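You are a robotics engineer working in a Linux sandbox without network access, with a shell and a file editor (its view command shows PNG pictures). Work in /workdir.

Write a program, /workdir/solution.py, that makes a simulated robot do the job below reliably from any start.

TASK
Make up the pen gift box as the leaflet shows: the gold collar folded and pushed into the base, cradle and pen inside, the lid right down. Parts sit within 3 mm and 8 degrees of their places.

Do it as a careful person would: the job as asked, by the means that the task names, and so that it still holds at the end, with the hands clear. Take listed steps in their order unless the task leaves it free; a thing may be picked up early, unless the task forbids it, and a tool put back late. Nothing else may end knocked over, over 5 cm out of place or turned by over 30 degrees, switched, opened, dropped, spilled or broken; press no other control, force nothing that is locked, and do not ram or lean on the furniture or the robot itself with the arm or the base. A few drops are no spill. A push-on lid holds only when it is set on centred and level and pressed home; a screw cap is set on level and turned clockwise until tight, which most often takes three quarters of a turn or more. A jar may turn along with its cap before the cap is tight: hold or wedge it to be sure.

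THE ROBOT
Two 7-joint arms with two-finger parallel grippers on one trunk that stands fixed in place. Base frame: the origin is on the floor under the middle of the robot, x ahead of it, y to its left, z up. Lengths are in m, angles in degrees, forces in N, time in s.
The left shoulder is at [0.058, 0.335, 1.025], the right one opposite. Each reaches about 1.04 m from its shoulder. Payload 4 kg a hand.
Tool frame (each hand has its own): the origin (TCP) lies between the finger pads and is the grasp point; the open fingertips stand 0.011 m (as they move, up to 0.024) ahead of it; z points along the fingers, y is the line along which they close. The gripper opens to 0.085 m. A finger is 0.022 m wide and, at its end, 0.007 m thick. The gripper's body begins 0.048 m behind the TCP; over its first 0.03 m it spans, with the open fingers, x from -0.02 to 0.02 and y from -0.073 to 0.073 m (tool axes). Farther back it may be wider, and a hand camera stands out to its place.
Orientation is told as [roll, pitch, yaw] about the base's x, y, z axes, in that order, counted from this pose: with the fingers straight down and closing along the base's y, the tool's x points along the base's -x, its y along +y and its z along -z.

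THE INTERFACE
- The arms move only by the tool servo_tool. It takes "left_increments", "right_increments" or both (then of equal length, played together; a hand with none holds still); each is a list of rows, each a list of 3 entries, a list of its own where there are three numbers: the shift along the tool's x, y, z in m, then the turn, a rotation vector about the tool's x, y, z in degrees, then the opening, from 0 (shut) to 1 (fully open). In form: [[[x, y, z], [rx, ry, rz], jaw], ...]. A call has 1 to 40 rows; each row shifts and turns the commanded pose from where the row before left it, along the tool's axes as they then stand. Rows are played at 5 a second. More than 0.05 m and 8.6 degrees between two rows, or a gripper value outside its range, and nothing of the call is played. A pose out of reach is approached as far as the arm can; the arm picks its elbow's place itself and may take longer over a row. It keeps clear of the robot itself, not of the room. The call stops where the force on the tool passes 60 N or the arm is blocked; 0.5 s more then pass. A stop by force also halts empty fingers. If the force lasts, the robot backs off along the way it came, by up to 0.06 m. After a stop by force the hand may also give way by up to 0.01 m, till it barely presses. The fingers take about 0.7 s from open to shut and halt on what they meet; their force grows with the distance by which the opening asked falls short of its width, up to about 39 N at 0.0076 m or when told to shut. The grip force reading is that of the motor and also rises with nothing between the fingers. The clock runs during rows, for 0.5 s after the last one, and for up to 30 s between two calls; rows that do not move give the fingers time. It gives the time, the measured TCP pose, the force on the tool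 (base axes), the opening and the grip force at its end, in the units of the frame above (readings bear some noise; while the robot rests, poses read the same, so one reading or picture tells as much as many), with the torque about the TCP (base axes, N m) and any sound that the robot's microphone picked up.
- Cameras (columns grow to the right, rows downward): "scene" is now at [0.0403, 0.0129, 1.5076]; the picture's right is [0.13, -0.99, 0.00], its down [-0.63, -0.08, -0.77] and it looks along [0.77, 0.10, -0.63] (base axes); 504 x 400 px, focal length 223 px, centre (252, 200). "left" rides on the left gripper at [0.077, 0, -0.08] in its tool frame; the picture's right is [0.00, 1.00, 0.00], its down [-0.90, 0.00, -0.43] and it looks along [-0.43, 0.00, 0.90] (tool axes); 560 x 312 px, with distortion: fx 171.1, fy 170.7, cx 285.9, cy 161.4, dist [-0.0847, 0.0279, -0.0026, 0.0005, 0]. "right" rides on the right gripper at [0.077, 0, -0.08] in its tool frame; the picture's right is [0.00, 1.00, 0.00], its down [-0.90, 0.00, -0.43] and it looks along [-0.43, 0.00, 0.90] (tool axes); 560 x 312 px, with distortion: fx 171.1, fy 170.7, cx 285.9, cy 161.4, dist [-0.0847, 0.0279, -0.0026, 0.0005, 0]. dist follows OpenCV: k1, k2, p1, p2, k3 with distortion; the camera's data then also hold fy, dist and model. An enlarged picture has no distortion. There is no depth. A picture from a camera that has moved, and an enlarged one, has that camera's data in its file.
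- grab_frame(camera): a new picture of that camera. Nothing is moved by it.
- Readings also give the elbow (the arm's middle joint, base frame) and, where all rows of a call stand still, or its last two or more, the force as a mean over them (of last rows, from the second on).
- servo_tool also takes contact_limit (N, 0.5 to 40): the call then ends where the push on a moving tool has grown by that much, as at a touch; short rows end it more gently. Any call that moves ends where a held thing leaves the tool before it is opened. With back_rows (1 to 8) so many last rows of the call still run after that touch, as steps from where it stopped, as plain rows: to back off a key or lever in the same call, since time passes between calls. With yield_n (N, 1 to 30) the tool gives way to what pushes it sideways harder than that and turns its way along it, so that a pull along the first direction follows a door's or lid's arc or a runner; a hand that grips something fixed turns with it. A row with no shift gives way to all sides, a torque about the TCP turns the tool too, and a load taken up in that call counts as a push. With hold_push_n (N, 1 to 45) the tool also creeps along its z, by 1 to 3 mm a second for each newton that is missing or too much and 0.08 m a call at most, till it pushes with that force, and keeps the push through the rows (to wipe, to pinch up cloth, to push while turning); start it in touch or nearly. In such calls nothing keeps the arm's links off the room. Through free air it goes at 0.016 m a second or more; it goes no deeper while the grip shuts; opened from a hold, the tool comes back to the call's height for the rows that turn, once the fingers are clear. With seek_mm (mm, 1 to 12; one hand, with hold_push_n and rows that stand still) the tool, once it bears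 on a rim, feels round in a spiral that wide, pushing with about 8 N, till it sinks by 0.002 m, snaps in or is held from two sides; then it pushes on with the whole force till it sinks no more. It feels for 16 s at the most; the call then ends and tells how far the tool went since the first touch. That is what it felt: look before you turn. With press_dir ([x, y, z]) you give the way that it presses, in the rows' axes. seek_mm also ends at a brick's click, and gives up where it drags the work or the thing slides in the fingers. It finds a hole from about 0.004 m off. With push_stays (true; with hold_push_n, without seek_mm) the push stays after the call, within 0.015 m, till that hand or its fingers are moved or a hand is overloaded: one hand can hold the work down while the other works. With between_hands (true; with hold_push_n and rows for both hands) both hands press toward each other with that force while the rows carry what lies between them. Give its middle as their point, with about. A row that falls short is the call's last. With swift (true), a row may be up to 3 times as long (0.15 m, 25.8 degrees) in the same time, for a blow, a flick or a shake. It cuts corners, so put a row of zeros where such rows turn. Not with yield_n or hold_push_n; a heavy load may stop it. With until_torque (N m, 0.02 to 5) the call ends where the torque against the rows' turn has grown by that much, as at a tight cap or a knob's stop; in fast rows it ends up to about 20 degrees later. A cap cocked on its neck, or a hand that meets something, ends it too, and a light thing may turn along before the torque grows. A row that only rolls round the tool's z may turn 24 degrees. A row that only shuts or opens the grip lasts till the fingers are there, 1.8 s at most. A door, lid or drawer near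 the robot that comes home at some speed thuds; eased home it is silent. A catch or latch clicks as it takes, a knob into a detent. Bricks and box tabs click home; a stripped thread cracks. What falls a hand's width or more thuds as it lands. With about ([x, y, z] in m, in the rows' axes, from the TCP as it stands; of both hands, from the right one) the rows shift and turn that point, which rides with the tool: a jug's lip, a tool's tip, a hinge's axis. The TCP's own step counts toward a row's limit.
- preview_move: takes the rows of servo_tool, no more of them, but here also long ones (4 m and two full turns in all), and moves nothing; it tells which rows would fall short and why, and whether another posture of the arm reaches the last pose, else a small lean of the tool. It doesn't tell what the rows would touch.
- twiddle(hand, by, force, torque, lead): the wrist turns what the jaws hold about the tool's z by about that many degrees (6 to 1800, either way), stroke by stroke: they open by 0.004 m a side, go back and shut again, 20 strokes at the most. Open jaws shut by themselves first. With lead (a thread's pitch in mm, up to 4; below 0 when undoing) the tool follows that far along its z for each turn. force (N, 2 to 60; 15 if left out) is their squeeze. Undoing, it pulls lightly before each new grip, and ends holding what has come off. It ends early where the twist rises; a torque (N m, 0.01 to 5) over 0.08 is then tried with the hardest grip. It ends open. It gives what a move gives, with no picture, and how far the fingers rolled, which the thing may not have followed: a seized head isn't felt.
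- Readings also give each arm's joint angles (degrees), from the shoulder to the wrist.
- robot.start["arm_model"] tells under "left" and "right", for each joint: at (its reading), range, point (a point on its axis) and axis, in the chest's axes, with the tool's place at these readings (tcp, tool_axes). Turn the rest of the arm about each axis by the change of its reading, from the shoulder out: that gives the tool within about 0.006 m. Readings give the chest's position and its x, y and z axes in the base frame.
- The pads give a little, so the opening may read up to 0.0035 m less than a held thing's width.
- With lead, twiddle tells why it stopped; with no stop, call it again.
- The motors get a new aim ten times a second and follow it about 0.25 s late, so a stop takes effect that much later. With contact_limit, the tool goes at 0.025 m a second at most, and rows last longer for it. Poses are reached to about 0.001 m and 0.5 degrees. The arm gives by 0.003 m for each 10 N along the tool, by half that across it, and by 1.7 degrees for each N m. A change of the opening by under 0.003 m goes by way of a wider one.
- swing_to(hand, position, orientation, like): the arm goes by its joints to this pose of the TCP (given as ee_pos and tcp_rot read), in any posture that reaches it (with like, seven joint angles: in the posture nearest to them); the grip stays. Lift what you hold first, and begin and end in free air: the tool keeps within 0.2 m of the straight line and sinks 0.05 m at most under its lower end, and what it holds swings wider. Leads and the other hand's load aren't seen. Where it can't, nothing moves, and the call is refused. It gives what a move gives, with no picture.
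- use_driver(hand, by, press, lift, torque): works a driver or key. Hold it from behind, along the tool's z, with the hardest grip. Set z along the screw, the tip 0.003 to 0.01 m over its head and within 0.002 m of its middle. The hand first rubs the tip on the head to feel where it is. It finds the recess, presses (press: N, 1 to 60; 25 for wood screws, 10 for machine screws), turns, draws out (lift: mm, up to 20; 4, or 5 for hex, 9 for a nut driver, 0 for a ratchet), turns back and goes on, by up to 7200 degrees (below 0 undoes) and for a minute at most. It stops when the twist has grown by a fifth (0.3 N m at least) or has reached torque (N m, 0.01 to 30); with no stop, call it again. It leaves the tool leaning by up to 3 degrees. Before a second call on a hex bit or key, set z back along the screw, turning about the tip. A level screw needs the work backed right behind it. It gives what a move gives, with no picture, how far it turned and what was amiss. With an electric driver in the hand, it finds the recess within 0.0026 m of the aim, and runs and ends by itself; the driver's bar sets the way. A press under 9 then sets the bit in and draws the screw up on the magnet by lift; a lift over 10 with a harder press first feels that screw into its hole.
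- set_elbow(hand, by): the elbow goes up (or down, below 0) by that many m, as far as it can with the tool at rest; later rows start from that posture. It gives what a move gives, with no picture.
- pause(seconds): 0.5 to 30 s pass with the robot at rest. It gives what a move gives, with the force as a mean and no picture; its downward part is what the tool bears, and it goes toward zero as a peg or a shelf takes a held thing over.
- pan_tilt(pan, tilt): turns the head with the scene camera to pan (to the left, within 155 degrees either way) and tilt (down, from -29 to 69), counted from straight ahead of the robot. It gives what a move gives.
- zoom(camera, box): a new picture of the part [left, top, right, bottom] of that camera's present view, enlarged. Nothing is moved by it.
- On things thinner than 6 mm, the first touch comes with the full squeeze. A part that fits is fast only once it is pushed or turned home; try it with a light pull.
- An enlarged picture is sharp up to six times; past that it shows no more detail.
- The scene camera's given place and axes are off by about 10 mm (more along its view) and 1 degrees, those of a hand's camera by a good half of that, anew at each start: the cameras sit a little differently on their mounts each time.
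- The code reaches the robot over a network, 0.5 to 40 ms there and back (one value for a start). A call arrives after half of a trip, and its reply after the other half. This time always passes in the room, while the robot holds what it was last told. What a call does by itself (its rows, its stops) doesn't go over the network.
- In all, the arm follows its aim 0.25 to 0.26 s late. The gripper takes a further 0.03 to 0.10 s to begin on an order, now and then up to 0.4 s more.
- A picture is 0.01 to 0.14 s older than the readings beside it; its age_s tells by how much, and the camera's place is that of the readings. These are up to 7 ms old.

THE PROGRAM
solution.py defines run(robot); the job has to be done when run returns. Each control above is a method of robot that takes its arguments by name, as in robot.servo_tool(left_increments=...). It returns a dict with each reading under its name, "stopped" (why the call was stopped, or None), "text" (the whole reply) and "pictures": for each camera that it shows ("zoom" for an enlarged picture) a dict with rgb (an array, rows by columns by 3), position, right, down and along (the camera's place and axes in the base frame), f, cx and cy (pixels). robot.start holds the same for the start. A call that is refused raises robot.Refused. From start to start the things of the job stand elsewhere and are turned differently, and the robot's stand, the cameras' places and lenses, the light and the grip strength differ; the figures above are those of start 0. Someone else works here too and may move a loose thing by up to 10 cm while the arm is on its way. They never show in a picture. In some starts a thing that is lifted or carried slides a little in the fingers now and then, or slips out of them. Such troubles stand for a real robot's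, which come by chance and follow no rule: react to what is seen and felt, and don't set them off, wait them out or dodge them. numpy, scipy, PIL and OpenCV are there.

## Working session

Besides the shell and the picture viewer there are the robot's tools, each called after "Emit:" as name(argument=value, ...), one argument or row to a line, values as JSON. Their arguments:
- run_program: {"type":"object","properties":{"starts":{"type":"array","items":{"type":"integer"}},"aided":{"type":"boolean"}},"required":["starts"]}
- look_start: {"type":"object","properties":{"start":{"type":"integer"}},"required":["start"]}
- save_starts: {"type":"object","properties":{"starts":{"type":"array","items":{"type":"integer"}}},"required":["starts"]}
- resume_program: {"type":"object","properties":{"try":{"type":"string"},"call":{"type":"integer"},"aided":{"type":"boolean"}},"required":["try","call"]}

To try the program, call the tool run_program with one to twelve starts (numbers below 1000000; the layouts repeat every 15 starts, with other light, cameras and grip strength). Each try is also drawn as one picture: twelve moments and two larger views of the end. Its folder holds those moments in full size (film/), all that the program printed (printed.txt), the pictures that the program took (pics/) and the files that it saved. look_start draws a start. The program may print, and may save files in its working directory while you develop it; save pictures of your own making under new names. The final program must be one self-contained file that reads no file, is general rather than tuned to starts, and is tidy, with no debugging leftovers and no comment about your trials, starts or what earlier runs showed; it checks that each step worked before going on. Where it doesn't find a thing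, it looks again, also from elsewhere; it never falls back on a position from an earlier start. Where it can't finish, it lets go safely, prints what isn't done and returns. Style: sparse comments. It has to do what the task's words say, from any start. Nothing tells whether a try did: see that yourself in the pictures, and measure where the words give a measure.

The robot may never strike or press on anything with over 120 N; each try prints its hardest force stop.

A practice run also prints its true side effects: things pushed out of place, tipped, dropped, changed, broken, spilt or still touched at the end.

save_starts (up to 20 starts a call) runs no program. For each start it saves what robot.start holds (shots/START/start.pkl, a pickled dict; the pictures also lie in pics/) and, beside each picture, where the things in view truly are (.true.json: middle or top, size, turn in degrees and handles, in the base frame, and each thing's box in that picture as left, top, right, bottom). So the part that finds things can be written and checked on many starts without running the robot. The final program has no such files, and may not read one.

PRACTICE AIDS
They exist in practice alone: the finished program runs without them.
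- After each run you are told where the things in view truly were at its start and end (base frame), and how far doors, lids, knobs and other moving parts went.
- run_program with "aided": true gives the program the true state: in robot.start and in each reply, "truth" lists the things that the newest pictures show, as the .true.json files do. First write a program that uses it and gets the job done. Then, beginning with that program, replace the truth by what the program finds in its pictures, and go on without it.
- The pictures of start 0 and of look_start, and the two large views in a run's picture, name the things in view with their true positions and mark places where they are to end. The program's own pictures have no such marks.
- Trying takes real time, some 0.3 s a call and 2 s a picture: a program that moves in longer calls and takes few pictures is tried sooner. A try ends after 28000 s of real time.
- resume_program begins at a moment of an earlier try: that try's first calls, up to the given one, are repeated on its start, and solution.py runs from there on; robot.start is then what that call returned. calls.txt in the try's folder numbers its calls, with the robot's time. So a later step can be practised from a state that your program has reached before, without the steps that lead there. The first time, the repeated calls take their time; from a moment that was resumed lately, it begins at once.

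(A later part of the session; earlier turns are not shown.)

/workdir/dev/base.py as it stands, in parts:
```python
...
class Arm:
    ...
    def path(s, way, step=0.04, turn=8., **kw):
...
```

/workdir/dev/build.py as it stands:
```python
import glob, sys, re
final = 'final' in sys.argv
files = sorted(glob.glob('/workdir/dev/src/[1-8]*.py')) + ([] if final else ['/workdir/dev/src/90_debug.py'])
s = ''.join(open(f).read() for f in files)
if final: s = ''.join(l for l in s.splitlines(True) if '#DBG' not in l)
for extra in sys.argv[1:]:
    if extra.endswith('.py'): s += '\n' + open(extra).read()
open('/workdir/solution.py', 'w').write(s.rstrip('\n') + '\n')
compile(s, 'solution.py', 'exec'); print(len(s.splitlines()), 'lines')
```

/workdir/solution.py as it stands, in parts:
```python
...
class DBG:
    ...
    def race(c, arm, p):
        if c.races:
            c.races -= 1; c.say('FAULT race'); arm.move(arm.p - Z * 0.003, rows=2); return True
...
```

```bash
cd /workdir && sed -n '/===== collar/,$p' runs/064_start186/log.txt | grep -v " ease " | cut -c1-220 | sed -n '1,40p'; grep -n -B8 -A3 "SETBACK stopped" runs/064_start186/log.txt | cut -c1-200
```

```text
[39 66s] ===== collar
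[41 68s] #3 base  scene [824.9 269.  740.8] tilt [-0.  0.]  m [1.] err [-1.1  1.   0.8] yaw 0.1
[41 68s] #4 collar  scene [606.  186.  754.2] tilt [ 0.1 -0. ] [-0.1  0.   0.1 -0. ] m [0.96] err [-1.  -0.   1.9] yaw -0.1 walls {'l': 0, 'f': 0, 'b': 0, 'r': 0}
[41 68s] #5 cradle  scene [702.  378.6 740.8] tilt [0. 0.]  m [0.96] err [-0.   1.6  0.8] yaw 0.3
[41 68s] #6 pen  scene [585.3 -61.6 740.8] tilt [0.3 0. ] [-0.] m [0.68] err [ 1.3 -1.7  0.8] yaw 0.5
[41 68s] #7 lid  scene [726.4  76.4 740.8] tilt [-0.  0.]  m [0.86] err [0.4 0.4 0.8] yaw 0.4
[41 68s] #8 rest  scene [ 652.1 -100.5  740.8] tilt [-0.  0.]  m [0.91] err [ 2.1 -0.5  0.8] yaw -0.7
[41 68s] spot base [ 583.   -240.    740.81] 90.0 score 0.0178
[44 78s] #9 base  left [825.9 268.4 740.8] tilt [-0.  0.]  m [0.98] err [-0.1  0.4  0.8] yaw 0.3
[47 81s] #10 base  left [826.4 268.2 740.7] tilt [0. 0.]  m [0.98 0.88] err [0.4 0.2 0.7] yaw 0.4
[47 81s] grip base 6.277 gap 0.085 tilt 35.0 at [ 6.76  2.87 26.71] base
[47 81s] take base roll 0.0
[52 90s] grasp left base width 0.0592 force 15.0 [-0.3  0.1  2.2] [-0.29  1.39  1.48]
[55 92s] #11 base held left [826.  265.7 797.5] tilt [-0.4  0.2]  m [0.99] err [-0.  -0.2  0.5] yaw 0.5 t0
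[58 98s] #12 base held left [ 585.1 -239.1  800.7] tilt [-0.2 -0.2]  m [0.99] err [ 0.1 -0.  -0.3] yaw 0.4 t0
[60 101s] SLIDE pen box base [ 0.4  0.6 20.7] -> [-10.5   0.2  35.4] tilt 0 z 0.752 w 0.0521 prepare>shift>put_down>lower
[62 103s] SLIDE pen box base [-10.1   0.2  35.5] -> [-34.1   0.4  70. ] tilt 0 z 0.752 w 0.0521 prepare>shift>put_down>move
[62 103s] SETBACK something lies where the base was to go at work:1808 > collar_step:1630 > prepare:1290 > shift:1220 > put_down:1121
[66 111s] ===== collar
[68 112s] #13 base  scene [ 586.2 -241.2  740.8] tilt [0. 0.]  m [0.98] err [ 3.2 -1.2  0.8] yaw 0.1
[68 112s] #14 rest  scene [ 652.2 -100.6  740.8] tilt [0. 0.]  m [0.88] err [ 2.2 -0.6  0.8] yaw -0.5
[71 118s] #15 base  right [ 583.7 -239.9  740.7] tilt [ 0. -0.]  m [0.99] err [0.7 0.1 0.7] yaw -0.2
[74 121s] #16 base  right [ 583.7 -239.9  740.7] tilt [-0. -0.]  m [0.99 1.  ] err [0.7 0.1 0.7] yaw -0.2
[79 129s] aim 0.9949 [-0.6   0.67 -1.14 -0.09 -0.04  0.05]
[82 134s] #17 collar  left [606.8 186.1 752.4] tilt [ 0.1 -0.1] [-0.3 -0.   0.3 -0. ] m [0.99] err [-0.2  0.1  0.2] yaw -0.2 walls {'l': 0, 'f': 0, 'b': 0, 'r': 0}
[85 136s] #18 collar  left [606.9 186.  752.4] tilt [ 0.1 -0. ] [ 0.1  0.3  0.3 -0. ] m [0.99 0.99] err [-0.1 -0.   0.1] yaw -0.2 walls {'l': 0, 'f': 0, 'b': 0, 'r': 0}
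[85 136s] edge grip -0.9634 None left False 0.0808 [  0.    0.  -57.3]
[92 146s] grasp left collar width 0.0475 force 14.5 [0.  0.9 0.8] [2.04 0.52 0.88]
[98 155s] #19 collar held left [598.7   0.  882.1] tilt [3.6 0.2] [ 1.3  0.2 -3.5 -0. ] m [0.92] err [-0.3 -1.   0.9] yaw 0.2 walls {'l': -4, 'f': 0, 'b': 0, 'r': 0} t4
[102 158s] #20 collar held left [600.4   0.2 883.4] tilt [ 0.3 -0.2] [ 1.9  1.7 -3.6 -0. ] m [0.93] err [ 0.4 -0.8  0.1] yaw -0.0 walls {'l': -4, 'f': 0, 'b': 0, 'r': 0} t0
[109 166s] pinch right 0.0016 [ 0.4  0.3 -0.9] [0.6 0.3 0.1]
[114 175s] #21 collar held left [599.8  -0.1 884. ] tilt [ 0.1 -0.2] [54.2  2.2 -3.8 -0. ] m [0.94] err [-0.2 -1.1  0.8] yaw -0.2 walls {'l': -4, 'f': 53, 'b': 0, 'r': -1} t1
[121 185s] pinch right 0.0015 [ 0.   0.3 -0.9] [ 0.  -0.2 -0.2]
[126 194s] #22 collar held left [599.8  -1.2 884.3] tilt [0.3 0.1] [55.2 53.5 -4.2 -0. ] m [0.96] err [-0.2 -1.2  1. ] yaw 0.0 walls {'l': -4, 'f': 53, 'b': 53, 'r': -1} t0
[133 204s] pinch right 0.0017 [-0.1  0.1  0.5] [0.2 0.3 0. ]
[137 208s] #23 collar held left [600.3  -0.1 879.2] tilt [-3.4  0.2] [52.4 51.9 -3.1  3.5] m [1.] err [ 0.3 -0.1 -0. ] yaw 0.0 walls {'l': -1, 'f': 53, 'b': 53, 'r': -4} t4
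[144 220s] pinch left 0.0015 [ 0.1 -0.2 -1.4] [-0.4  1.1  0.2]
[147 232s] swept [ 0.3 -3.4 -0.1] [ 0.7  4.4 -0.3]
[151 238s] stands 0.9905 [ 0.26 -0.13 -0.  ] 0.1149 green 0.9390536
[153 238s] #24 collar held right [ 582.8 -238.3  789.5] tilt [-0.1  1. ] [52.1 53.  61.3 60.2] m [0.99 0.99] err [-0.2 -0.3  0.3] yaw 0.4 walls {'l': 60, 'f': 53, 'b': 53, 'r': 60} t0
59-[201 290s] #30 rest  scene [602.7 206.9 740.8] tilt [0. 0.]  m [0.87] err [-47.3 306.9   0.8] yaw 10.3
60-[201 290s] stands 0.9419 [-0.47  0.32  0.  ] 0.0114 green 0.67341596
61-[204 297s] #31 cradle  left [701.7 376.9 740.8] tilt [0. 0.]  m [0.97] err [-0.3 -0.1  0.8] yaw 0.2
62-[207 299s] #32 cradle  left [701.7 377.  740.8] tilt [ 0. -0.]  m [0.97 0.95] err [-0.3  0.   0.8] yaw 0.1
63-[207 299s] grip cradle 2.3039 gap 0.032 tilt 25.0 at [ 7.4   0.   33.97] None
64-[207 299s] take cradle roll -0.0
65-[213 308s] grasp left cradle width 0.0182 force 14.3 [-0.1  0.1  0.9] [-0.19 -0.28  1.04]
66-[214 310s] STOP stopped in row 3 (left hand): the held thing left the tool; the commanded pose is now the measured one fetch>take>take>move
67:[214 310s] SETBACK stopped in row 3 (left hand): the held thing left the tool; the commanded pose is now the measured one at work:1808 > <lambda>:1799 > pack:1974 > pack:1652 > insert_cradle:1656 >
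68-[218 316s] ===== cradle
69-[220 317s] #33 cradle  scene [703.3 384.4 740.8] tilt [ 0. -0.]  m [0.92] err [-1.7  3.4  0.8] yaw 0.0
70-[220 317s] #34 rest  scene [649.1 -99.2 740.8] tilt [-0.  0.]  m [0.91] err [-0.9  0.8  0.8] yaw -0.7
71-[220 317s] #35 rest  scene [602.8 206.9 740.8] tilt [0. 0.]  m [0.87] err [-47.2 306.9   0.8] yaw 10.3
72-[220 317s] stands 0.9412 [-0.47  0.25  0.  ] -0.0317 green 0.6719458
73-[223 324s] #36 cradle  left [705.7 381.8 740.8] tilt [-0.  0.]  m [0.99] err [0.7 0.8 0.8] yaw 0.4
74-[226 326s] #37 cradle  left [705.4 381.5 740.9] tilt [-0.  0.]  m [0.94 0.94] err [0.4 0.5 0.9] yaw 0.3
75-[226 326s] grip cradle 2.296 gap 0.032 tilt 25.0 at [-7.4  -0.   33.97] None
76-[226 326s] take cradle roll -0.0
77-[231 334s] grasp left cradle width 0.018 force 16.7 [-0.1  0.4 -1.1] [ 1.11 -0.81  1.75]
78-[232 336s] STOP stopped in row 3 (left hand): the held thing left the tool; the commanded pose is now the measured one fetch>take>take>move
79:[232 336s] SETBACK stopped in row 3 (left hand): the held thing left the tool; the commanded pose is now the measured one at work:1808 > <lambda>:1799 > pack:1974 > pack:1652 > insert_cradle:1656 >
80-[236 343s] ===== cradle
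81-[238 344s] #38 cradle  scene [703.2 379.  740.8] tilt [0. 0.]  m [0.98] err [-1.8  3.   0.8] yaw 0.3
82-[238 344s] #39 rest  scene [649.2 -99.1 740.8] tilt [0. 0.]  m [0.88] err [-0.8  0.9  0.8] yaw -0.6
```

```bash
cd /workdir && python3 - <<'E'
import sys
sys.path.insert(0,'/workdir')
from dev.ed import F
with F('60') as f:
    f.rep("for force in (9, 9, 9, 9, 12, 15):", "for force in (7.5, 7.5, 9, 9, 11, 14):")
    f.rep("""                if not DBG.race(arm, p):  #DBG
                 return p, R  #DBG
            if False:  #DBG
""", "")
E
python3 dev/build.py final && diff /tmp/solution_059.py solution.py; python3 -m py_compile solution.py && echo ok; grep -c DBG solution.py
```

```text
1790 lines
1463c1463,1466
<         return self.carry_tray(tray, tray, 0.05, 0.012)
---
>         tray = self.carry_tray(tray, tray, 0.05, 0.012)
>         tray.form[2:] = self.HELD
>         self.rig.play({arm: arm.line(*self.pinch_pose(arm, tray, k, out=0.04), rows=6) for arm, k in zip(self.arms, (2, 3))})
>         return tray
1551c1554
<         self.rig.play({arm: arm.line(arm.p - arm.R[:, 2] * 0.05, rows=4) for arm in self.arms})
---
>         self.rig.play({arm: arm.line(arm.p - arm.R[:, 2] * 0.04, rows=4) for arm in self.arms})
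1618c1621,1623
<         if part.match < 0.55 or part.lean > 1.5 or np.hypot(*(part.p - seat.p)[:2]) > 0.0026:
---
>         along, across, _ = (part.p - seat.p) @ seat.R
>         rides_up = name == 'pen' and (abs(along) > 0.002 or part.lean > 1)
>         if part.match < 0.55 or part.lean > 1.5 or np.hypot(along, across) > 0.0026 or rides_up:
1653a1659
>         arm.sync()
1669c1675,1676
<                 arm.move(arm.pos + Z * 0.002, rows=2)
---
>                 arm.move(np.r_[p[:2], arm.pos[2] + 0.002], R, rows=2)
>         arm.settle(0.001)
1680c1687
<         for force in (7.5, 7.5, 7.5, 7.5, 11, 14):
---
>         for force in (7.5, 7.5, 9, 9, 11, 14):
1687,1688c1694
<             if arm.ease_down(p + Z * 0.007, R, force) < 0.003:
<                 return p, R
---
>             arm.ease_down(p + Z * 0.007, R, force)
1689a1696,1697
>             if arm.pos[2] - p[2] < 0.009:
>                 return p, R
1691,1692c1699,1702
<             arm.move(arm.p + Z * np.clip(arm.force[2] - 2, 0, 8) * 0.0005)
<             if arm.pos[2] - p[2] < 0.01:
---
>             # The lid may yet slip on as the push is eased; it then goes down a second time without a touch.
>             arm.move(np.r_[arm.p[:2], p[2] + 0.015], step=0.008)
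>             self.rig.play({arm: arm.line(arm.p - Z * 0.009, step=0.0015)}, contact_limit=2)
>             if arm.pos[2] - p[2] < 0.009:
ok
0
```

Emit:
run_program(
  starts=[195,196,197,198,199,200,201,202,203,204,205,206],
)

```text
start 195: the program ran to its end; ended at 498 s after 390 calls; force stops 0; side effects: none; picture: runs/065_start195/film.png
truly, at the start (base frame, m): pen box base middle [0.802, 0.118, 0.752], turned 177.0 degrees; gold card collar middle [0.627, 0.102, 0.753], turned -102.0 degrees; velvet pen cradle middle [0.744, 0.383, 0.751], turned 143.0 degrees; lacquer pen middle [0.565, -0.086, 0.746], turned 129.0 degrees; pen box lid middle [0.849, -0.25, 0.75], turned 36.0 degrees; gold card collar right wall middle [0.605, 0.006, 0.753], turned to -0.0 degrees (shut 90.0, open 0.0); gold card collar left wall middle [0.648, 0.199, 0.753], turned to -0.0 degrees (shut 90.0, open 0.0); gold card collar front wall middle [0.586, 0.111, 0.753], turned to -0.0 degrees (shut 90.0, open 0.0); pen rest middle [0.65, -0.2, 0.745], turned -90.0 degrees; gold card collar back wall middle [0.668, 0.093, 0.753], turned to -0.0 degrees (shut 90.0, open 0.0)
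truly, at the end (base frame, m): pen box base middle [0.708, 0.0, 0.752], turned 90.0 degrees; gold card collar middle [0.709, 0.001, 0.744], turned -90.0 degrees; velvet pen cradle middle [0.708, 0.0, 0.755], turned 91.0 degrees; lacquer pen middle [0.708, 0.0, 0.767], turned 91.0 degrees; pen box lid middle [0.708, 0.0, 0.774], turned 90.0 degrees; pen rest middle [0.65, -0.2, 0.745], turned -90.0 degrees
truly, parts that move: gold card collar right wall turns from 90 (shut) to 0 (open) degrees: -0 at the start, -4.1 to 101.1 on the way, 88.3 at the end; gold card collar left wall turns from 90 (shut) to 0 (open) degrees: -0 at the start, -4.4 to 90.4 on the way, 89.9 at the end; gold card collar front wall turns from 90 (shut) to 0 (open) degrees: -0 at the start, -0 to 87.9 on the way, 87.9 at the end; gold card collar back wall turns from 90 (shut) to 0 (open) degrees: -0 at the start, -0.5 to 91.5 on the way, 90.1 at the end
The gift box is made up.

start 196: the program ran to its end; ended at 494 s after 385 calls; force stops 0; side effects: none; picture: runs/065_start196/film.png
truly, at the start (base frame, m): pen box base middle [0.817, 0.106, 0.752], turned 122.0 degrees; gold card collar middle [0.658, 0.16, 0.753], turned -80.0 degrees; velvet pen cradle middle [0.771, 0.315, 0.751], turned -175.0 degrees; lacquer pen middle [0.764, -0.237, 0.746], turned -12.0 degrees; pen box lid middle [0.715, -0.032, 0.75], turned 177.0 degrees; pen rest middle [0.65, -0.2, 0.745], turned -90.0 degrees; gold card collar front wall middle [0.617, 0.153, 0.753], turned to -0.0 degrees (shut 90.0, open 0.0); gold card collar left wall middle [0.641, 0.258, 0.753], turned to -0.0 degrees (shut 90.0, open 0.0); gold card collar right wall middle [0.675, 0.063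, 0.753], turned to -0.0 degrees (shut 90.0, open 0.0); gold card collar back wall middle [0.699, 0.168, 0.753], turned to -0.0 degrees (shut 90.0, open 0.0)
truly, at the end (base frame, m): pen box base middle [0.582, -0.092, 0.752], turned 89.0 degrees; gold card collar middle [0.582, -0.093, 0.744], turned -91.0 degrees; velvet pen cradle middle [0.582, -0.092, 0.755], turned 89.0 degrees; lacquer pen middle [0.582, -0.091, 0.767], turned 89.0 degrees; pen box lid middle [0.582, -0.092, 0.774], turned 89.0 degrees; gold card collar right wall middle [0.581, -0.175, 0.76], turned to 90.1 degrees (shut 90.0, open 0.0); pen rest middle [0.65, -0.2, 0.745], turned -90.0 degrees
truly, parts that move: gold card collar front wall turns from 90 (shut) to 0 (open) degrees: -0 at the start, -0 to 89.7 on the way, 89.3 at the end; gold card collar left wall turns from 90 (shut) to 0 (open) degrees: -0 at the start, -3.8 to 97.1 on the way, 88.1 at the end; gold card collar right wall turns from 90 (shut) to 0 (open) degrees: -0 at the start, -4.5 to 90.7 on the way, 90.1 at the end; gold card collar back wall turns from 90 (shut) to 0 (open) degrees: -0 at the start, -0 to 89.7 on the way, 88.7 at the end
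pen: stopped in row 3 (right hand): the held thing left the tool; the commanded pose is now the measured one
The gift box is made up.

start 197: the program ran to its end; ended at 507 s after 392 calls; force stops 0; side effects: none; picture: runs/065_start197/film.png
truly, at the start (base frame, m): pen box base middle [0.856, 0.149, 0.752], turned 171.0 degrees; gold card collar middle [0.664, 0.11, 0.753], turned -88.0 degrees; velvet pen cradle middle [0.762, 0.315, 0.751], turned -126.0 degrees; lacquer pen middle [0.657, -0.12, 0.746], turned -118.0 degrees; pen box lid middle [0.848, -0.008, 0.75], turned 45.0 degrees; gold card collar left wall middle [0.661, 0.209, 0.753], turned to -0.0 degrees (shut 90.0, open 0.0); pen rest middle [0.7, -0.15, 0.745], turned -90.0 degrees; gold card collar front wall middle [0.623, 0.109, 0.753], turned to -0.0 degrees (shut 90.0, open 0.0); gold card collar right wall middle [0.668, 0.012, 0.753], turned to -0.0 degrees (shut 90.0, open 0.0); gold card collar back wall middle [0.706, 0.112, 0.753], turned to -0.0 degrees (shut 90.0, open 0.0)
truly, at the end (base frame, m): pen box base middle [0.621, 0.016, 0.752], turned 105.0 degrees; gold card collar middle [0.621, 0.017, 0.744], turned -75.0 degrees; velvet pen cradle middle [0.621, 0.017, 0.755], turned 105.0 degrees; lacquer pen middle [0.621, 0.017, 0.767], turned -75.0 degrees; pen box lid middle [0.621, 0.016, 0.774], turned 105.0 degrees
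truly, parts that move: gold card collar left wall turns from 90 (shut) to 0 (open) degrees: -0 at the start, -4.1 to 96.8 on the way, 91.3 at the end; gold card collar front wall turns from 90 (shut) to 0 (open) degrees: -0 at the start, -0 to 89.2 on the way, 88.9 at the end; gold card collar right wall turns from 90 (shut) to 0 (open) degrees: -0 at the start, -4.7 to 89.7 on the way, 87.4 at the end; gold card collar back wall turns from 90 (shut) to 0 (open) degrees: -0 at the start, -1 to 89.3 on the way, 89.1 at the end
The gift box is made up.

start 198: the program ran to its end; ended at 466 s after 359 calls; force stops 0; side effects: none; picture: runs/065_start198/film.png
truly, at the start (base frame, m): pen box base middle [0.832, 0.013, 0.752], turned 120.0 degrees; gold card collar middle [0.684, -0.04, 0.753], turned -106.0 degrees; velvet pen cradle middle [0.768, 0.297, 0.751], turned 122.0 degrees; lacquer pen middle [0.568, -0.2, 0.751], turned -85.0 degrees; pen box lid middle [0.787, -0.297, 0.75], turned 130.0 degrees; pen rest middle [0.568, -0.2, 0.745], turned -85.0 degrees; gold card collar right wall middle [0.656, -0.135, 0.753], turned to -0.0 degrees (shut 90.0, open 0.0); gold card collar left wall middle [0.711, 0.055, 0.753], turned to -0.0 degrees (shut 90.0, open 0.0); gold card collar front wall middle [0.644, -0.028, 0.753], turned to -0.0 degrees (shut 90.0, open 0.0); gold card collar back wall middle [0.724, -0.052, 0.753], turned to -0.0 degrees (shut 90.0, open 0.0)
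truly, at the end (base frame, m): pen box base middle [0.585, 0.029, 0.752], turned 75.0 degrees; gold card collar middle [0.585, 0.03, 0.744], turned -105.0 degrees; velvet pen cradle middle [0.584, 0.03, 0.755], turned 75.0 degrees; lacquer pen middle [0.584, 0.03, 0.767], turned 75.0 degrees; pen box lid middle [0.585, 0.029, 0.774], turned -105.0 degrees; pen rest middle [0.569, -0.2, 0.745], turned -85.0 degrees
truly, parts that move: gold card collar right wall turns from 90 (shut) to 0 (open) degrees: -0 at the start, -3.8 to 96.6 on the way, 87.8 at the end; gold card collar left wall turns from 90 (shut) to 0 (open) degrees: -0 at the start, -4.4 to 90.6 on the way, 90.4 at the end; gold card collar front wall turns from 90 (shut) to 0 (open) degrees: -0 at the start, -0 to 89.5 on the way, 89.4 at the end; gold card collar back wall turns from 90 (shut) to 0 (open) degrees: -0 at the start, -0.6 to 89.1 on the way, 88.5 at the end
The gift box is made up.

start 199: the program ran to its end; ended at 487 s after 383 calls; force stops 0; side effects: none; picture: runs/065_start199/film.png
truly, at the start (base frame, m): pen box base middle [0.816, 0.15, 0.752], turned -13.0 degrees; gold card collar middle [0.649, 0.148, 0.753], turned -86.0 degrees; velvet pen cradle middle [0.737, 0.351, 0.751], turned -135.0 degrees; lacquer pen middle [0.628, -0.245, 0.746], turned -38.0 degrees; pen box lid middle [0.781, -0.043, 0.75], turned 50.0 degrees; gold card collar left wall middle [0.642, 0.246, 0.753], turned to -0.0 degrees (shut 90.0, open 0.0); gold card collar front wall middle [0.608, 0.145, 0.753], turned to -0.0 degrees (shut 90.0, open 0.0); pen rest middle [0.63, -0.131, 0.745], turned -104.0 degrees; gold card collar back wall middle [0.691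, 0.151, 0.753], turned to -0.0 degrees (shut 90.0, open 0.0); gold card collar right wall middle [0.657, 0.049, 0.753], turned to -0.0 degrees (shut 90.0, open 0.0)
truly, at the end (base frame, m): pen box base middle [0.566, -0.048, 0.752], turned -89.0 degrees; gold card collar middle [0.566, -0.048, 0.744], turned -89.0 degrees; velvet pen cradle middle [0.566, -0.047, 0.755], turned 90.0 degrees; lacquer pen middle [0.566, -0.048, 0.767], turned 90.0 degrees; pen box lid middle [0.566, -0.048, 0.774], turned 91.0 degrees
truly, parts that move: gold card collar left wall turns from 90 (shut) to 0 (open) degrees: -0 at the start, -3.7 to 100.6 on the way, 89.2 at the end; gold card collar front wall turns from 90 (shut) to 0 (open) degrees: -0 at the start, -0 to 88.9 on the way, 88.7 at the end; gold card collar back wall turns from 90 (shut) to 0 (open) degrees: -0 at the start, -0 to 91.1 on the way, 89.3 at the end; gold card collar right wall turns from 90 (shut) to 0 (open) degrees: -0 at the start, -4.4 to 90 on the way, 88.9 at the end
The gift box is made up.

start 200: the program ran to its end; ended at 571 s after 437 calls; force stops 0; side effects: none; picture: runs/065_start200/film.png
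truly, at the start (base frame, m): pen box base middle [0.812, 0.073, 0.752], turned -173.0 degrees; gold card collar middle [0.641, 0.072, 0.753], turned -89.0 degrees; velvet pen cradle middle [0.723, 0.323, 0.751], turned -127.0 degrees; lacquer pen middle [0.542, -0.189, 0.746], turned 88.0 degrees; pen box lid middle [0.835, -0.244, 0.75], turned 94.0 degrees; pen rest middle [0.618, -0.127, 0.745], turned -78.0 degrees; gold card collar front wall middle [0.599, 0.072, 0.753], turned to -0.0 degrees (shut 90.0, open 0.0); gold card collar left wall middle [0.64, 0.171, 0.753], turned to -0.0 degrees (shut 90.0, open 0.0); gold card collar right wall middle [0.642, -0.026, 0.753], turned to -0.0 degrees (shut 90.0, open 0.0); gold card collar back wall middle [0.683, 0.073, 0.753], turned to -0.0 degrees (shut 90.0, open 0.0)
truly, at the end (base frame, m): pen box base middle [0.592, 0.226, 0.752], turned -105.0 degrees; gold card collar middle [0.592, 0.227, 0.744], turned -105.0 degrees; velvet pen cradle middle [0.592, 0.227, 0.755], turned 75.0 degrees; lacquer pen middle [0.592, 0.227, 0.767], turned 75.0 degrees; pen box lid middle [0.592, 0.226, 0.774], turned 75.0 degrees; gold card collar left wall middle [0.613, 0.306, 0.76], turned to 91.0 degrees (shut 90.0, open 0.0); gold card collar front wall middle [0.568, 0.233, 0.76], turned to 88.7 degrees (shut 90.0, open 0.0); gold card collar back wall middle [0.617, 0.22, 0.76], turned to 89.3 degrees (shut 90.0, open 0.0); gold card collar right wall middle [0.571, 0.147, 0.76], turned to 87.4 degrees (shut 90.0, open 0.0)
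truly, parts that move: gold card collar front wall turns from 90 (shut) to 0 (open) degrees: -0 at the start, -0 to 89.8 on the way, 88.7 at the end; gold card collar left wall turns from 90 (shut) to 0 (open) degrees: -0 at the start, -4.2 to 91.3 on the way, 91 at the end; gold card collar right wall turns from 90 (shut) to 0 (open) degrees: -0 at the start, -4.2 to 95.6 on the way, 87.4 at the end; gold card collar back wall turns from 90 (shut) to 0 (open) degrees: -0 at the start, -0 to 89.7 on the way, 89.3 at the end
The gift box is made up.

start 201: the program ran to its end; ended at 491 s after 371 calls; force stops 0; side effects: none; picture: runs/065_start201/film.png
truly, at the start (base frame, m): pen box base middle [0.826, 0.268, 0.752], turned -91.0 degrees; gold card collar middle [0.607, 0.187, 0.753], turned -80.0 degrees; velvet pen cradle middle [0.701, 0.377, 0.751], turned -85.0 degrees; lacquer pen middle [0.584, -0.06, 0.746], turned -105.0 degrees; pen box lid middle [0.726, 0.076, 0.75], turned -84.0 degrees; pen rest middle [0.65, -0.1, 0.745], turned -90.0 degrees; gold card collar left wall middle [0.59, 0.284, 0.753], turned to -0.0 degrees (shut 90.0, open 0.0); gold card collar right wall middle [0.623, 0.089, 0.753], turned to -0.0 degrees (shut 90.0, open 0.0); gold card collar front wall middle [0.565, 0.18, 0.753], turned to -0.0 degrees (shut 90.0, open 0.0); gold card collar back wall middle [0.648, 0.194, 0.753], turned to -0.0 degrees (shut 90.0, open 0.0)
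truly, at the end (base frame, m): pen box base middle [0.582, -0.239, 0.752], turned -89.0 degrees; gold card collar middle [0.582, -0.24, 0.744], turned -89.0 degrees; velvet pen cradle middle [0.582, -0.241, 0.755], turned -89.0 degrees; lacquer pen middle [0.582, -0.241, 0.767], turned -89.0 degrees; pen box lid middle [0.582, -0.239, 0.774], turned -89.0 degrees; gold card collar right wall middle [0.583, -0.322, 0.76], turned to 90.6 degrees (shut 90.0, open 0.0); gold card collar front wall middle [0.557, -0.24, 0.76], turned to 88.4 degrees (shut 90.0, open 0.0); gold card collar back wall middle [0.608, -0.24, 0.76], turned to 89.5 degrees (shut 90.0, open 0.0); wooden block middle [0.607, 0.187, 0.746], turned -80.0 degrees; gold card collar left wall middle [0.581, -0.157, 0.76], turned to 87.7 degrees (shut 90.0, open 0.0)
truly, parts that move: gold card collar left wall turns from 90 (shut) to 0 (open) degrees: -0 at the start, -4 to 100.3 on the way, 87.7 at the end; gold card collar right wall turns from 90 (shut) to 0 (open) degrees: -0 at the start, -4.6 to 91.9 on the way, 90.6 at the end; gold card collar front wall turns from 90 (shut) to 0 (open) degrees: -0 at the start, -0 to 89.5 on the way, 88.4 at the end; gold card collar back wall turns from 90 (shut) to 0 (open) degrees: -0 at the start, -0 to 89.9 on the way, 89.5 at the end
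The gift box is made up.

start 202: the program ran to its end; ended at 491 s after 398 calls; force stops 0; side effects: none; picture: runs/065_start202/film.png
truly, at the start (base frame, m): pen box base middle [0.783, 0.039, 0.752], turned -86.0 degrees; gold card collar middle [0.637, -0.064, 0.753], turned -80.0 degrees; velvet pen cradle middle [0.756, 0.229, 0.751], turned -119.0 degrees; lacquer pen middle [0.594, -0.321, 0.749], turned -17.0 degrees; pen box lid middle [0.843, -0.19, 0.75], turned -99.0 degrees; gold card collar left wall middle [0.62, 0.033, 0.753], turned to -0.0 degrees (shut 90.0, open 0.0); gold card collar front wall middle [0.596, -0.071, 0.753], turned to -0.0 degrees (shut 90.0, open 0.0); pen rest middle [0.634, -0.32, 0.745], turned -82.0 degrees; gold card collar back wall middle [0.679, -0.056, 0.753], turned to -0.0 degrees (shut 90.0, open 0.0); gold card collar right wall middle [0.655, -0.161, 0.753], turned to -0.0 degrees (shut 90.0, open 0.0)
truly, at the end (base frame, m): pen box base middle [0.584, 0.166, 0.752], turned -90.0 degrees; gold card collar middle [0.584, 0.165, 0.744], turned -90.0 degrees; velvet pen cradle middle [0.584, 0.165, 0.755], turned 90.0 degrees; lacquer pen middle [0.584, 0.164, 0.767], turned 90.0 degrees; pen box lid middle [0.584, 0.166, 0.774], turned -90.0 degrees; pen rest middle [0.634, -0.32, 0.745], turned -82.0 degrees; gold card collar left wall middle [0.584, 0.248, 0.76], turned to 88.2 degrees (shut 90.0, open 0.0); gold card collar front wall middle [0.559, 0.165, 0.76], turned to 88.8 degrees (shut 90.0, open 0.0); gold card collar back wall middle [0.61, 0.165, 0.76], turned to 89.2 degrees (shut 90.0, open 0.0)
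truly, parts that move: gold card collar left wall turns from 90 (shut) to 0 (open) degrees: -0 at the start, -3.9 to 100.3 on the way, 88.2 at the end; gold card collar front wall turns from 90 (shut) to 0 (open) degrees: -0 at the start, -0 to 89.6 on the way, 88.8 at the end; gold card collar back wall turns from 90 (shut) to 0 (open) degrees: -0 at the start, -0 to 91 on the way, 89.2 at the end; gold card collar right wall turns from 90 (shut) to 0 (open) degrees: -0 at the start, -4.6 to 90 on the way, 89.9 at the end
The gift box is made up.

start 203: the program ran to its end; ended at 584 s after 437 calls; force stops 0; side effects: none; picture: runs/065_start203/film.png
truly, at the start (base frame, m): pen box base middle [0.752, -0.098, 0.752], turned -95.0 degrees; gold card collar middle [0.636, -0.107, 0.753], turned -99.0 degrees; velvet pen cradle middle [0.67, 0.209, 0.751], turned -86.0 degrees; lacquer pen middle [0.71, -0.32, 0.746], turned 76.0 degrees; pen box lid middle [0.821, -0.39, 0.75], turned 94.0 degrees; gold card collar left wall middle [0.651, -0.009, 0.753], turned to -0.0 degrees (shut 90.0, open 0.0); gold card collar front wall middle [0.595, -0.1, 0.753], turned to -0.0 degrees (shut 90.0, open 0.0); gold card collar back wall middle [0.677, -0.113, 0.753], turned to -0.0 degrees (shut 90.0, open 0.0); gold card collar right wall middle [0.621, -0.204, 0.753], turned to -0.0 degrees (shut 90.0, open 0.0)
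truly, at the end (base frame, m): pen box base middle [0.6, 0.179, 0.752], turned -90.0 degrees; gold card collar middle [0.6, 0.179, 0.744], turned -90.0 degrees; velvet pen cradle middle [0.601, 0.179, 0.755], turned -90.0 degrees; lacquer pen middle [0.601, 0.179, 0.767], turned 90.0 degrees; pen box lid middle [0.6, 0.179, 0.774], turned -90.0 degrees; gold card collar left wall middle [0.6, 0.262, 0.76], turned to 89.0 degrees (shut 90.0, open 0.0); pen rest middle [0.65, -0.3, 0.745], turned -90.0 degrees; gold card collar front wall middle [0.575, 0.179, 0.76], turned to 88.1 degrees (shut 90.0, open 0.0); gold card collar back wall middle [0.626, 0.179, 0.76], turned to 89.8 degrees (shut 90.0, open 0.0)
truly, parts that move: gold card collar left wall turns from 90 (shut) to 0 (open) degrees: -0 at the start, -3.7 to 100.4 on the way, 89 at the end; gold card collar front wall turns from 90 (shut) to 0 (open) degrees: -0 at the start, -0 to 90.1 on the way, 88.1 at the end; gold card collar back wall turns from 90 (shut) to 0 (open) degrees: -0 at the start, -0.1 to 90.2 on the way, 89.8 at the end; gold card collar right wall turns from 90 (shut) to 0 (open) degrees: -0 at the start, -5 to 89.2 on the way, 89.2 at the end
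collar: the base has been moved
The gift box is made up.

start 204: the program ran to its end; ended at 472 s after 376 calls; force stops 0; side effects: none; picture: runs/065_start204/film.png
truly, at the start (base frame, m): pen box base middle [0.82, -0.001, 0.752], turned 59.0 degrees; gold card collar middle [0.665, 0.096, 0.753], turned -103.0 degrees; velvet pen cradle middle [0.786, 0.313, 0.751], turned 30.0 degrees; lacquer pen middle [0.609, -0.125, 0.75], turned -170.0 degrees; pen box lid middle [0.781, -0.239, 0.75], turned 72.0 degrees; gold card collar front wall middle [0.624, 0.106, 0.753], turned to -0.0 degrees (shut 90.0, open 0.0); gold card collar left wall middle [0.688, 0.192, 0.753], turned to -0.0 degrees (shut 90.0, open 0.0); pen rest middle [0.635, -0.108, 0.745], turned -91.0 degrees; gold card collar back wall middle [0.706, 0.086, 0.753], turned to -0.0 degrees (shut 90.0, open 0.0); gold card collar right wall middle [0.642, 0.0, 0.753], turned to -0.0 degrees (shut 90.0, open 0.0)
truly, at the end (base frame, m): pen box base middle [0.562, -0.258, 0.752], turned 90.0 degrees; gold card collar middle [0.562, -0.258, 0.744], turned -90.0 degrees; velvet pen cradle middle [0.563, -0.258, 0.755], turned -90.0 degrees; lacquer pen middle [0.563, -0.258, 0.767], turned -90.0 degrees; pen box lid middle [0.563, -0.258, 0.774], turned 90.0 degrees; gold card collar right wall middle [0.562, -0.341, 0.76], turned to 90.3 degrees (shut 90.0, open 0.0); gold card collar front wall middle [0.537, -0.258, 0.76], turned to 89.6 degrees (shut 90.0, open 0.0); gold card collar back wall middle [0.588, -0.259, 0.76], turned to 88.3 degrees (shut 90.0, open 0.0); gold card collar left wall middle [0.563, -0.176, 0.76], turned to 87.9 degrees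 (shut 90.0, open 0.0)
truly, parts that move: gold card collar front wall turns from 90 (shut) to 0 (open) degrees: -0 at the start, -0 to 90.1 on the way, 89.6 at the end; gold card collar left wall turns from 90 (shut) to 0 (open) degrees: -0 at the start, -4.5 to 88 on the way, 87.9 at the end; gold card collar back wall turns from 90 (shut) to 0 (open) degrees: -0 at the start, -0.3 to 88.5 on the way, 88.3 at the end; gold card collar right wall turns from 90 (shut) to 0 (open) degrees: -0 at the start, -6.1 to 96.8 on the way, 90.3 at the end
cradle: something beside the cradle is under the fingers
The gift box is made up.

start 205: the program ran to its end; ended at 451 s after 361 calls; force stops 0; side effects: none; picture: runs/065_start205/film.png
truly, at the start (base frame, m): pen box base middle [0.839, 0.035, 0.752], turned 93.0 degrees; gold card collar middle [0.667, 0.004, 0.753], turned -80.0 degrees; velvet pen cradle middle [0.628, 0.212, 0.751], turned 38.0 degrees; lacquer pen middle [0.608, -0.293, 0.746], turned -47.0 degrees; pen box lid middle [0.788, -0.258, 0.75], turned 150.0 degrees; pen rest middle [0.65, -0.2, 0.745], turned -90.0 degrees; gold card collar left wall middle [0.65, 0.101, 0.753], turned to -0.0 degrees (shut 90.0, open 0.0); gold card collar right wall middle [0.685, -0.093, 0.753], turned to -0.0 degrees (shut 90.0, open 0.0); gold card collar front wall middle [0.626, -0.004, 0.753], turned to -0.0 degrees (shut 90.0, open 0.0); gold card collar back wall middle [0.708, 0.011, 0.753], turned to -0.0 degrees (shut 90.0, open 0.0)
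truly, at the end (base frame, m): pen box base middle [0.565, -0.123, 0.752], turned 90.0 degrees; gold card collar middle [0.565, -0.123, 0.744], turned -90.0 degrees; velvet pen cradle middle [0.565, -0.123, 0.755], turned -89.0 degrees; lacquer pen middle [0.565, -0.123, 0.767], turned 91.0 degrees; pen box lid middle [0.564, -0.123, 0.774], turned -90.0 degrees; gold card collar right wall middle [0.565, -0.205, 0.76], turned to 88.8 degrees (shut 90.0, open 0.0); pen rest middle [0.65, -0.2, 0.745], turned -90.0 degrees
truly, parts that move: gold card collar left wall turns from 90 (shut) to 0 (open) degrees: -0 at the start, -4.5 to 96.5 on the way, 89.4 at the end; gold card collar right wall turns from 90 (shut) to 0 (open) degrees: -0 at the start, -4.7 to 88.8 on the way, 88.8 at the end; gold card collar front wall turns from 90 (shut) to 0 (open) degrees: -0 at the start, -0 to 89.3 on the way, 88.1 at the end; gold card collar back wall turns from 90 (shut) to 0 (open) degrees: -0 at the start, -0 to 90.3 on the way, 89.8 at the end
The gift box is made up.

start 206: the program ran to its end; ended at 456 s after 352 calls; force stops 0; side effects: none; picture: runs/065_start206/film.png
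truly, at the start (base frame, m): pen box base middle [0.81, 0.165, 0.752], turned 12.0 degrees; gold card collar middle [0.626, 0.116, 0.753], turned -110.0 degrees; velvet pen cradle middle [0.741, 0.269, 0.751], turned -179.0 degrees; lacquer pen middle [0.623, -0.018, 0.746], turned 10.0 degrees; pen box lid middle [0.759, -0.014, 0.75], turned 76.0 degrees; gold card collar right wall middle [0.593, 0.023, 0.753], turned to -0.0 degrees (shut 90.0, open 0.0); pen rest middle [0.65, -0.15, 0.745], turned -90.0 degrees; gold card collar front wall middle [0.587, 0.13, 0.753], turned to -0.0 degrees (shut 90.0, open 0.0); gold card collar back wall middle [0.665, 0.102, 0.753], turned to -0.0 degrees (shut 90.0, open 0.0); gold card collar left wall middle [0.659, 0.209, 0.753], turned to -0.0 degrees (shut 90.0, open 0.0)
truly, at the end (base frame, m): pen box base middle [0.574, -0.226, 0.752], turned -91.0 degrees; gold card collar middle [0.574, -0.226, 0.744], turned -91.0 degrees; velvet pen cradle middle [0.574, -0.226, 0.755], turned 89.0 degrees; lacquer pen middle [0.574, -0.226, 0.767], turned 89.0 degrees; pen box lid middle [0.574, -0.226, 0.774], turned 89.0 degrees; gold card collar right wall middle [0.573, -0.309, 0.76], turned to 88.8 degrees (shut 90.0, open 0.0); gold card collar front wall middle [0.548, -0.226, 0.76], turned to 88.7 degrees (shut 90.0, open 0.0); gold card collar back wall middle [0.599, -0.227, 0.76], turned to 89.2 degrees (shut 90.0, open 0.0); gold card collar left wall middle [0.575, -0.144, 0.76], turned to 89.3 degrees (shut 90.0, open 0.0)
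truly, parts that move: gold card collar right wall turns from 90 (shut) to 0 (open) degrees: -0 at the start, -3.7 to 95.7 on the way, 88.8 at the end; gold card collar front wall turns from 90 (shut) to 0 (open) degrees: -0 at the start, -0 to 89.8 on the way, 88.7 at the end; gold card collar back wall turns from 90 (shut) to 0 (open) degrees: -0 at the start, -0.4 to 90.1 on the way, 89.2 at the end; gold card collar left wall turns from 90 (shut) to 0 (open) degrees: -0 at the start, -4.6 to 90.3 on the way, 89.3 at the end
The gift box is made up.
```

```bash
cd /workdir && cp solution.py /tmp/solution_065.py && wc -l solution.py && python3 -m py_compile solution.py && grep -n -i -E "DBG|truth|open\(|imwrite|\.save\(|pickle" solution.py | head; ls; ls -d */065* runs/* 2>/dev/null | tail -15
```

```text
1788 solution.py
__pycache__
dev
pics
runs
shots
solution.py
start0
tile.py
runs/065_start199
runs/065_start200
runs/065_start200
runs/065_start201
runs/065_start201
runs/065_start202
runs/065_start202
runs/065_start203
runs/065_start203
runs/065_start204
runs/065_start204
runs/065_start205
runs/065_start205
runs/065_start206
runs/065_start206
```

```bash
cd /workdir && ls runs/065_start196 runs/065_start196/film; for s in 196 203 204; do echo == $s; cat runs/065_start$s/printed.txt | head -40; done
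```

```text
runs/065_start196:
calls.txt
film
film.png
pics
printed.txt
solution.py

runs/065_start196/film:
00_0s.png
01_17s.png
02_43s.png
03_80s.png
04_101s.png
05_127s.png
06_160s.png
07_199s.png
08_250s.png
09_329s.png
10_406s.png
11_494s.png
== 196
pen: stopped in row 3 (right hand): the held thing left the tool; the commanded pose is now the measured one
The gift box is made up.
== 203
collar: the base has been moved
The gift box is made up.
== 204
cradle: something beside the cradle is under the fingers
The gift box is made up.
```

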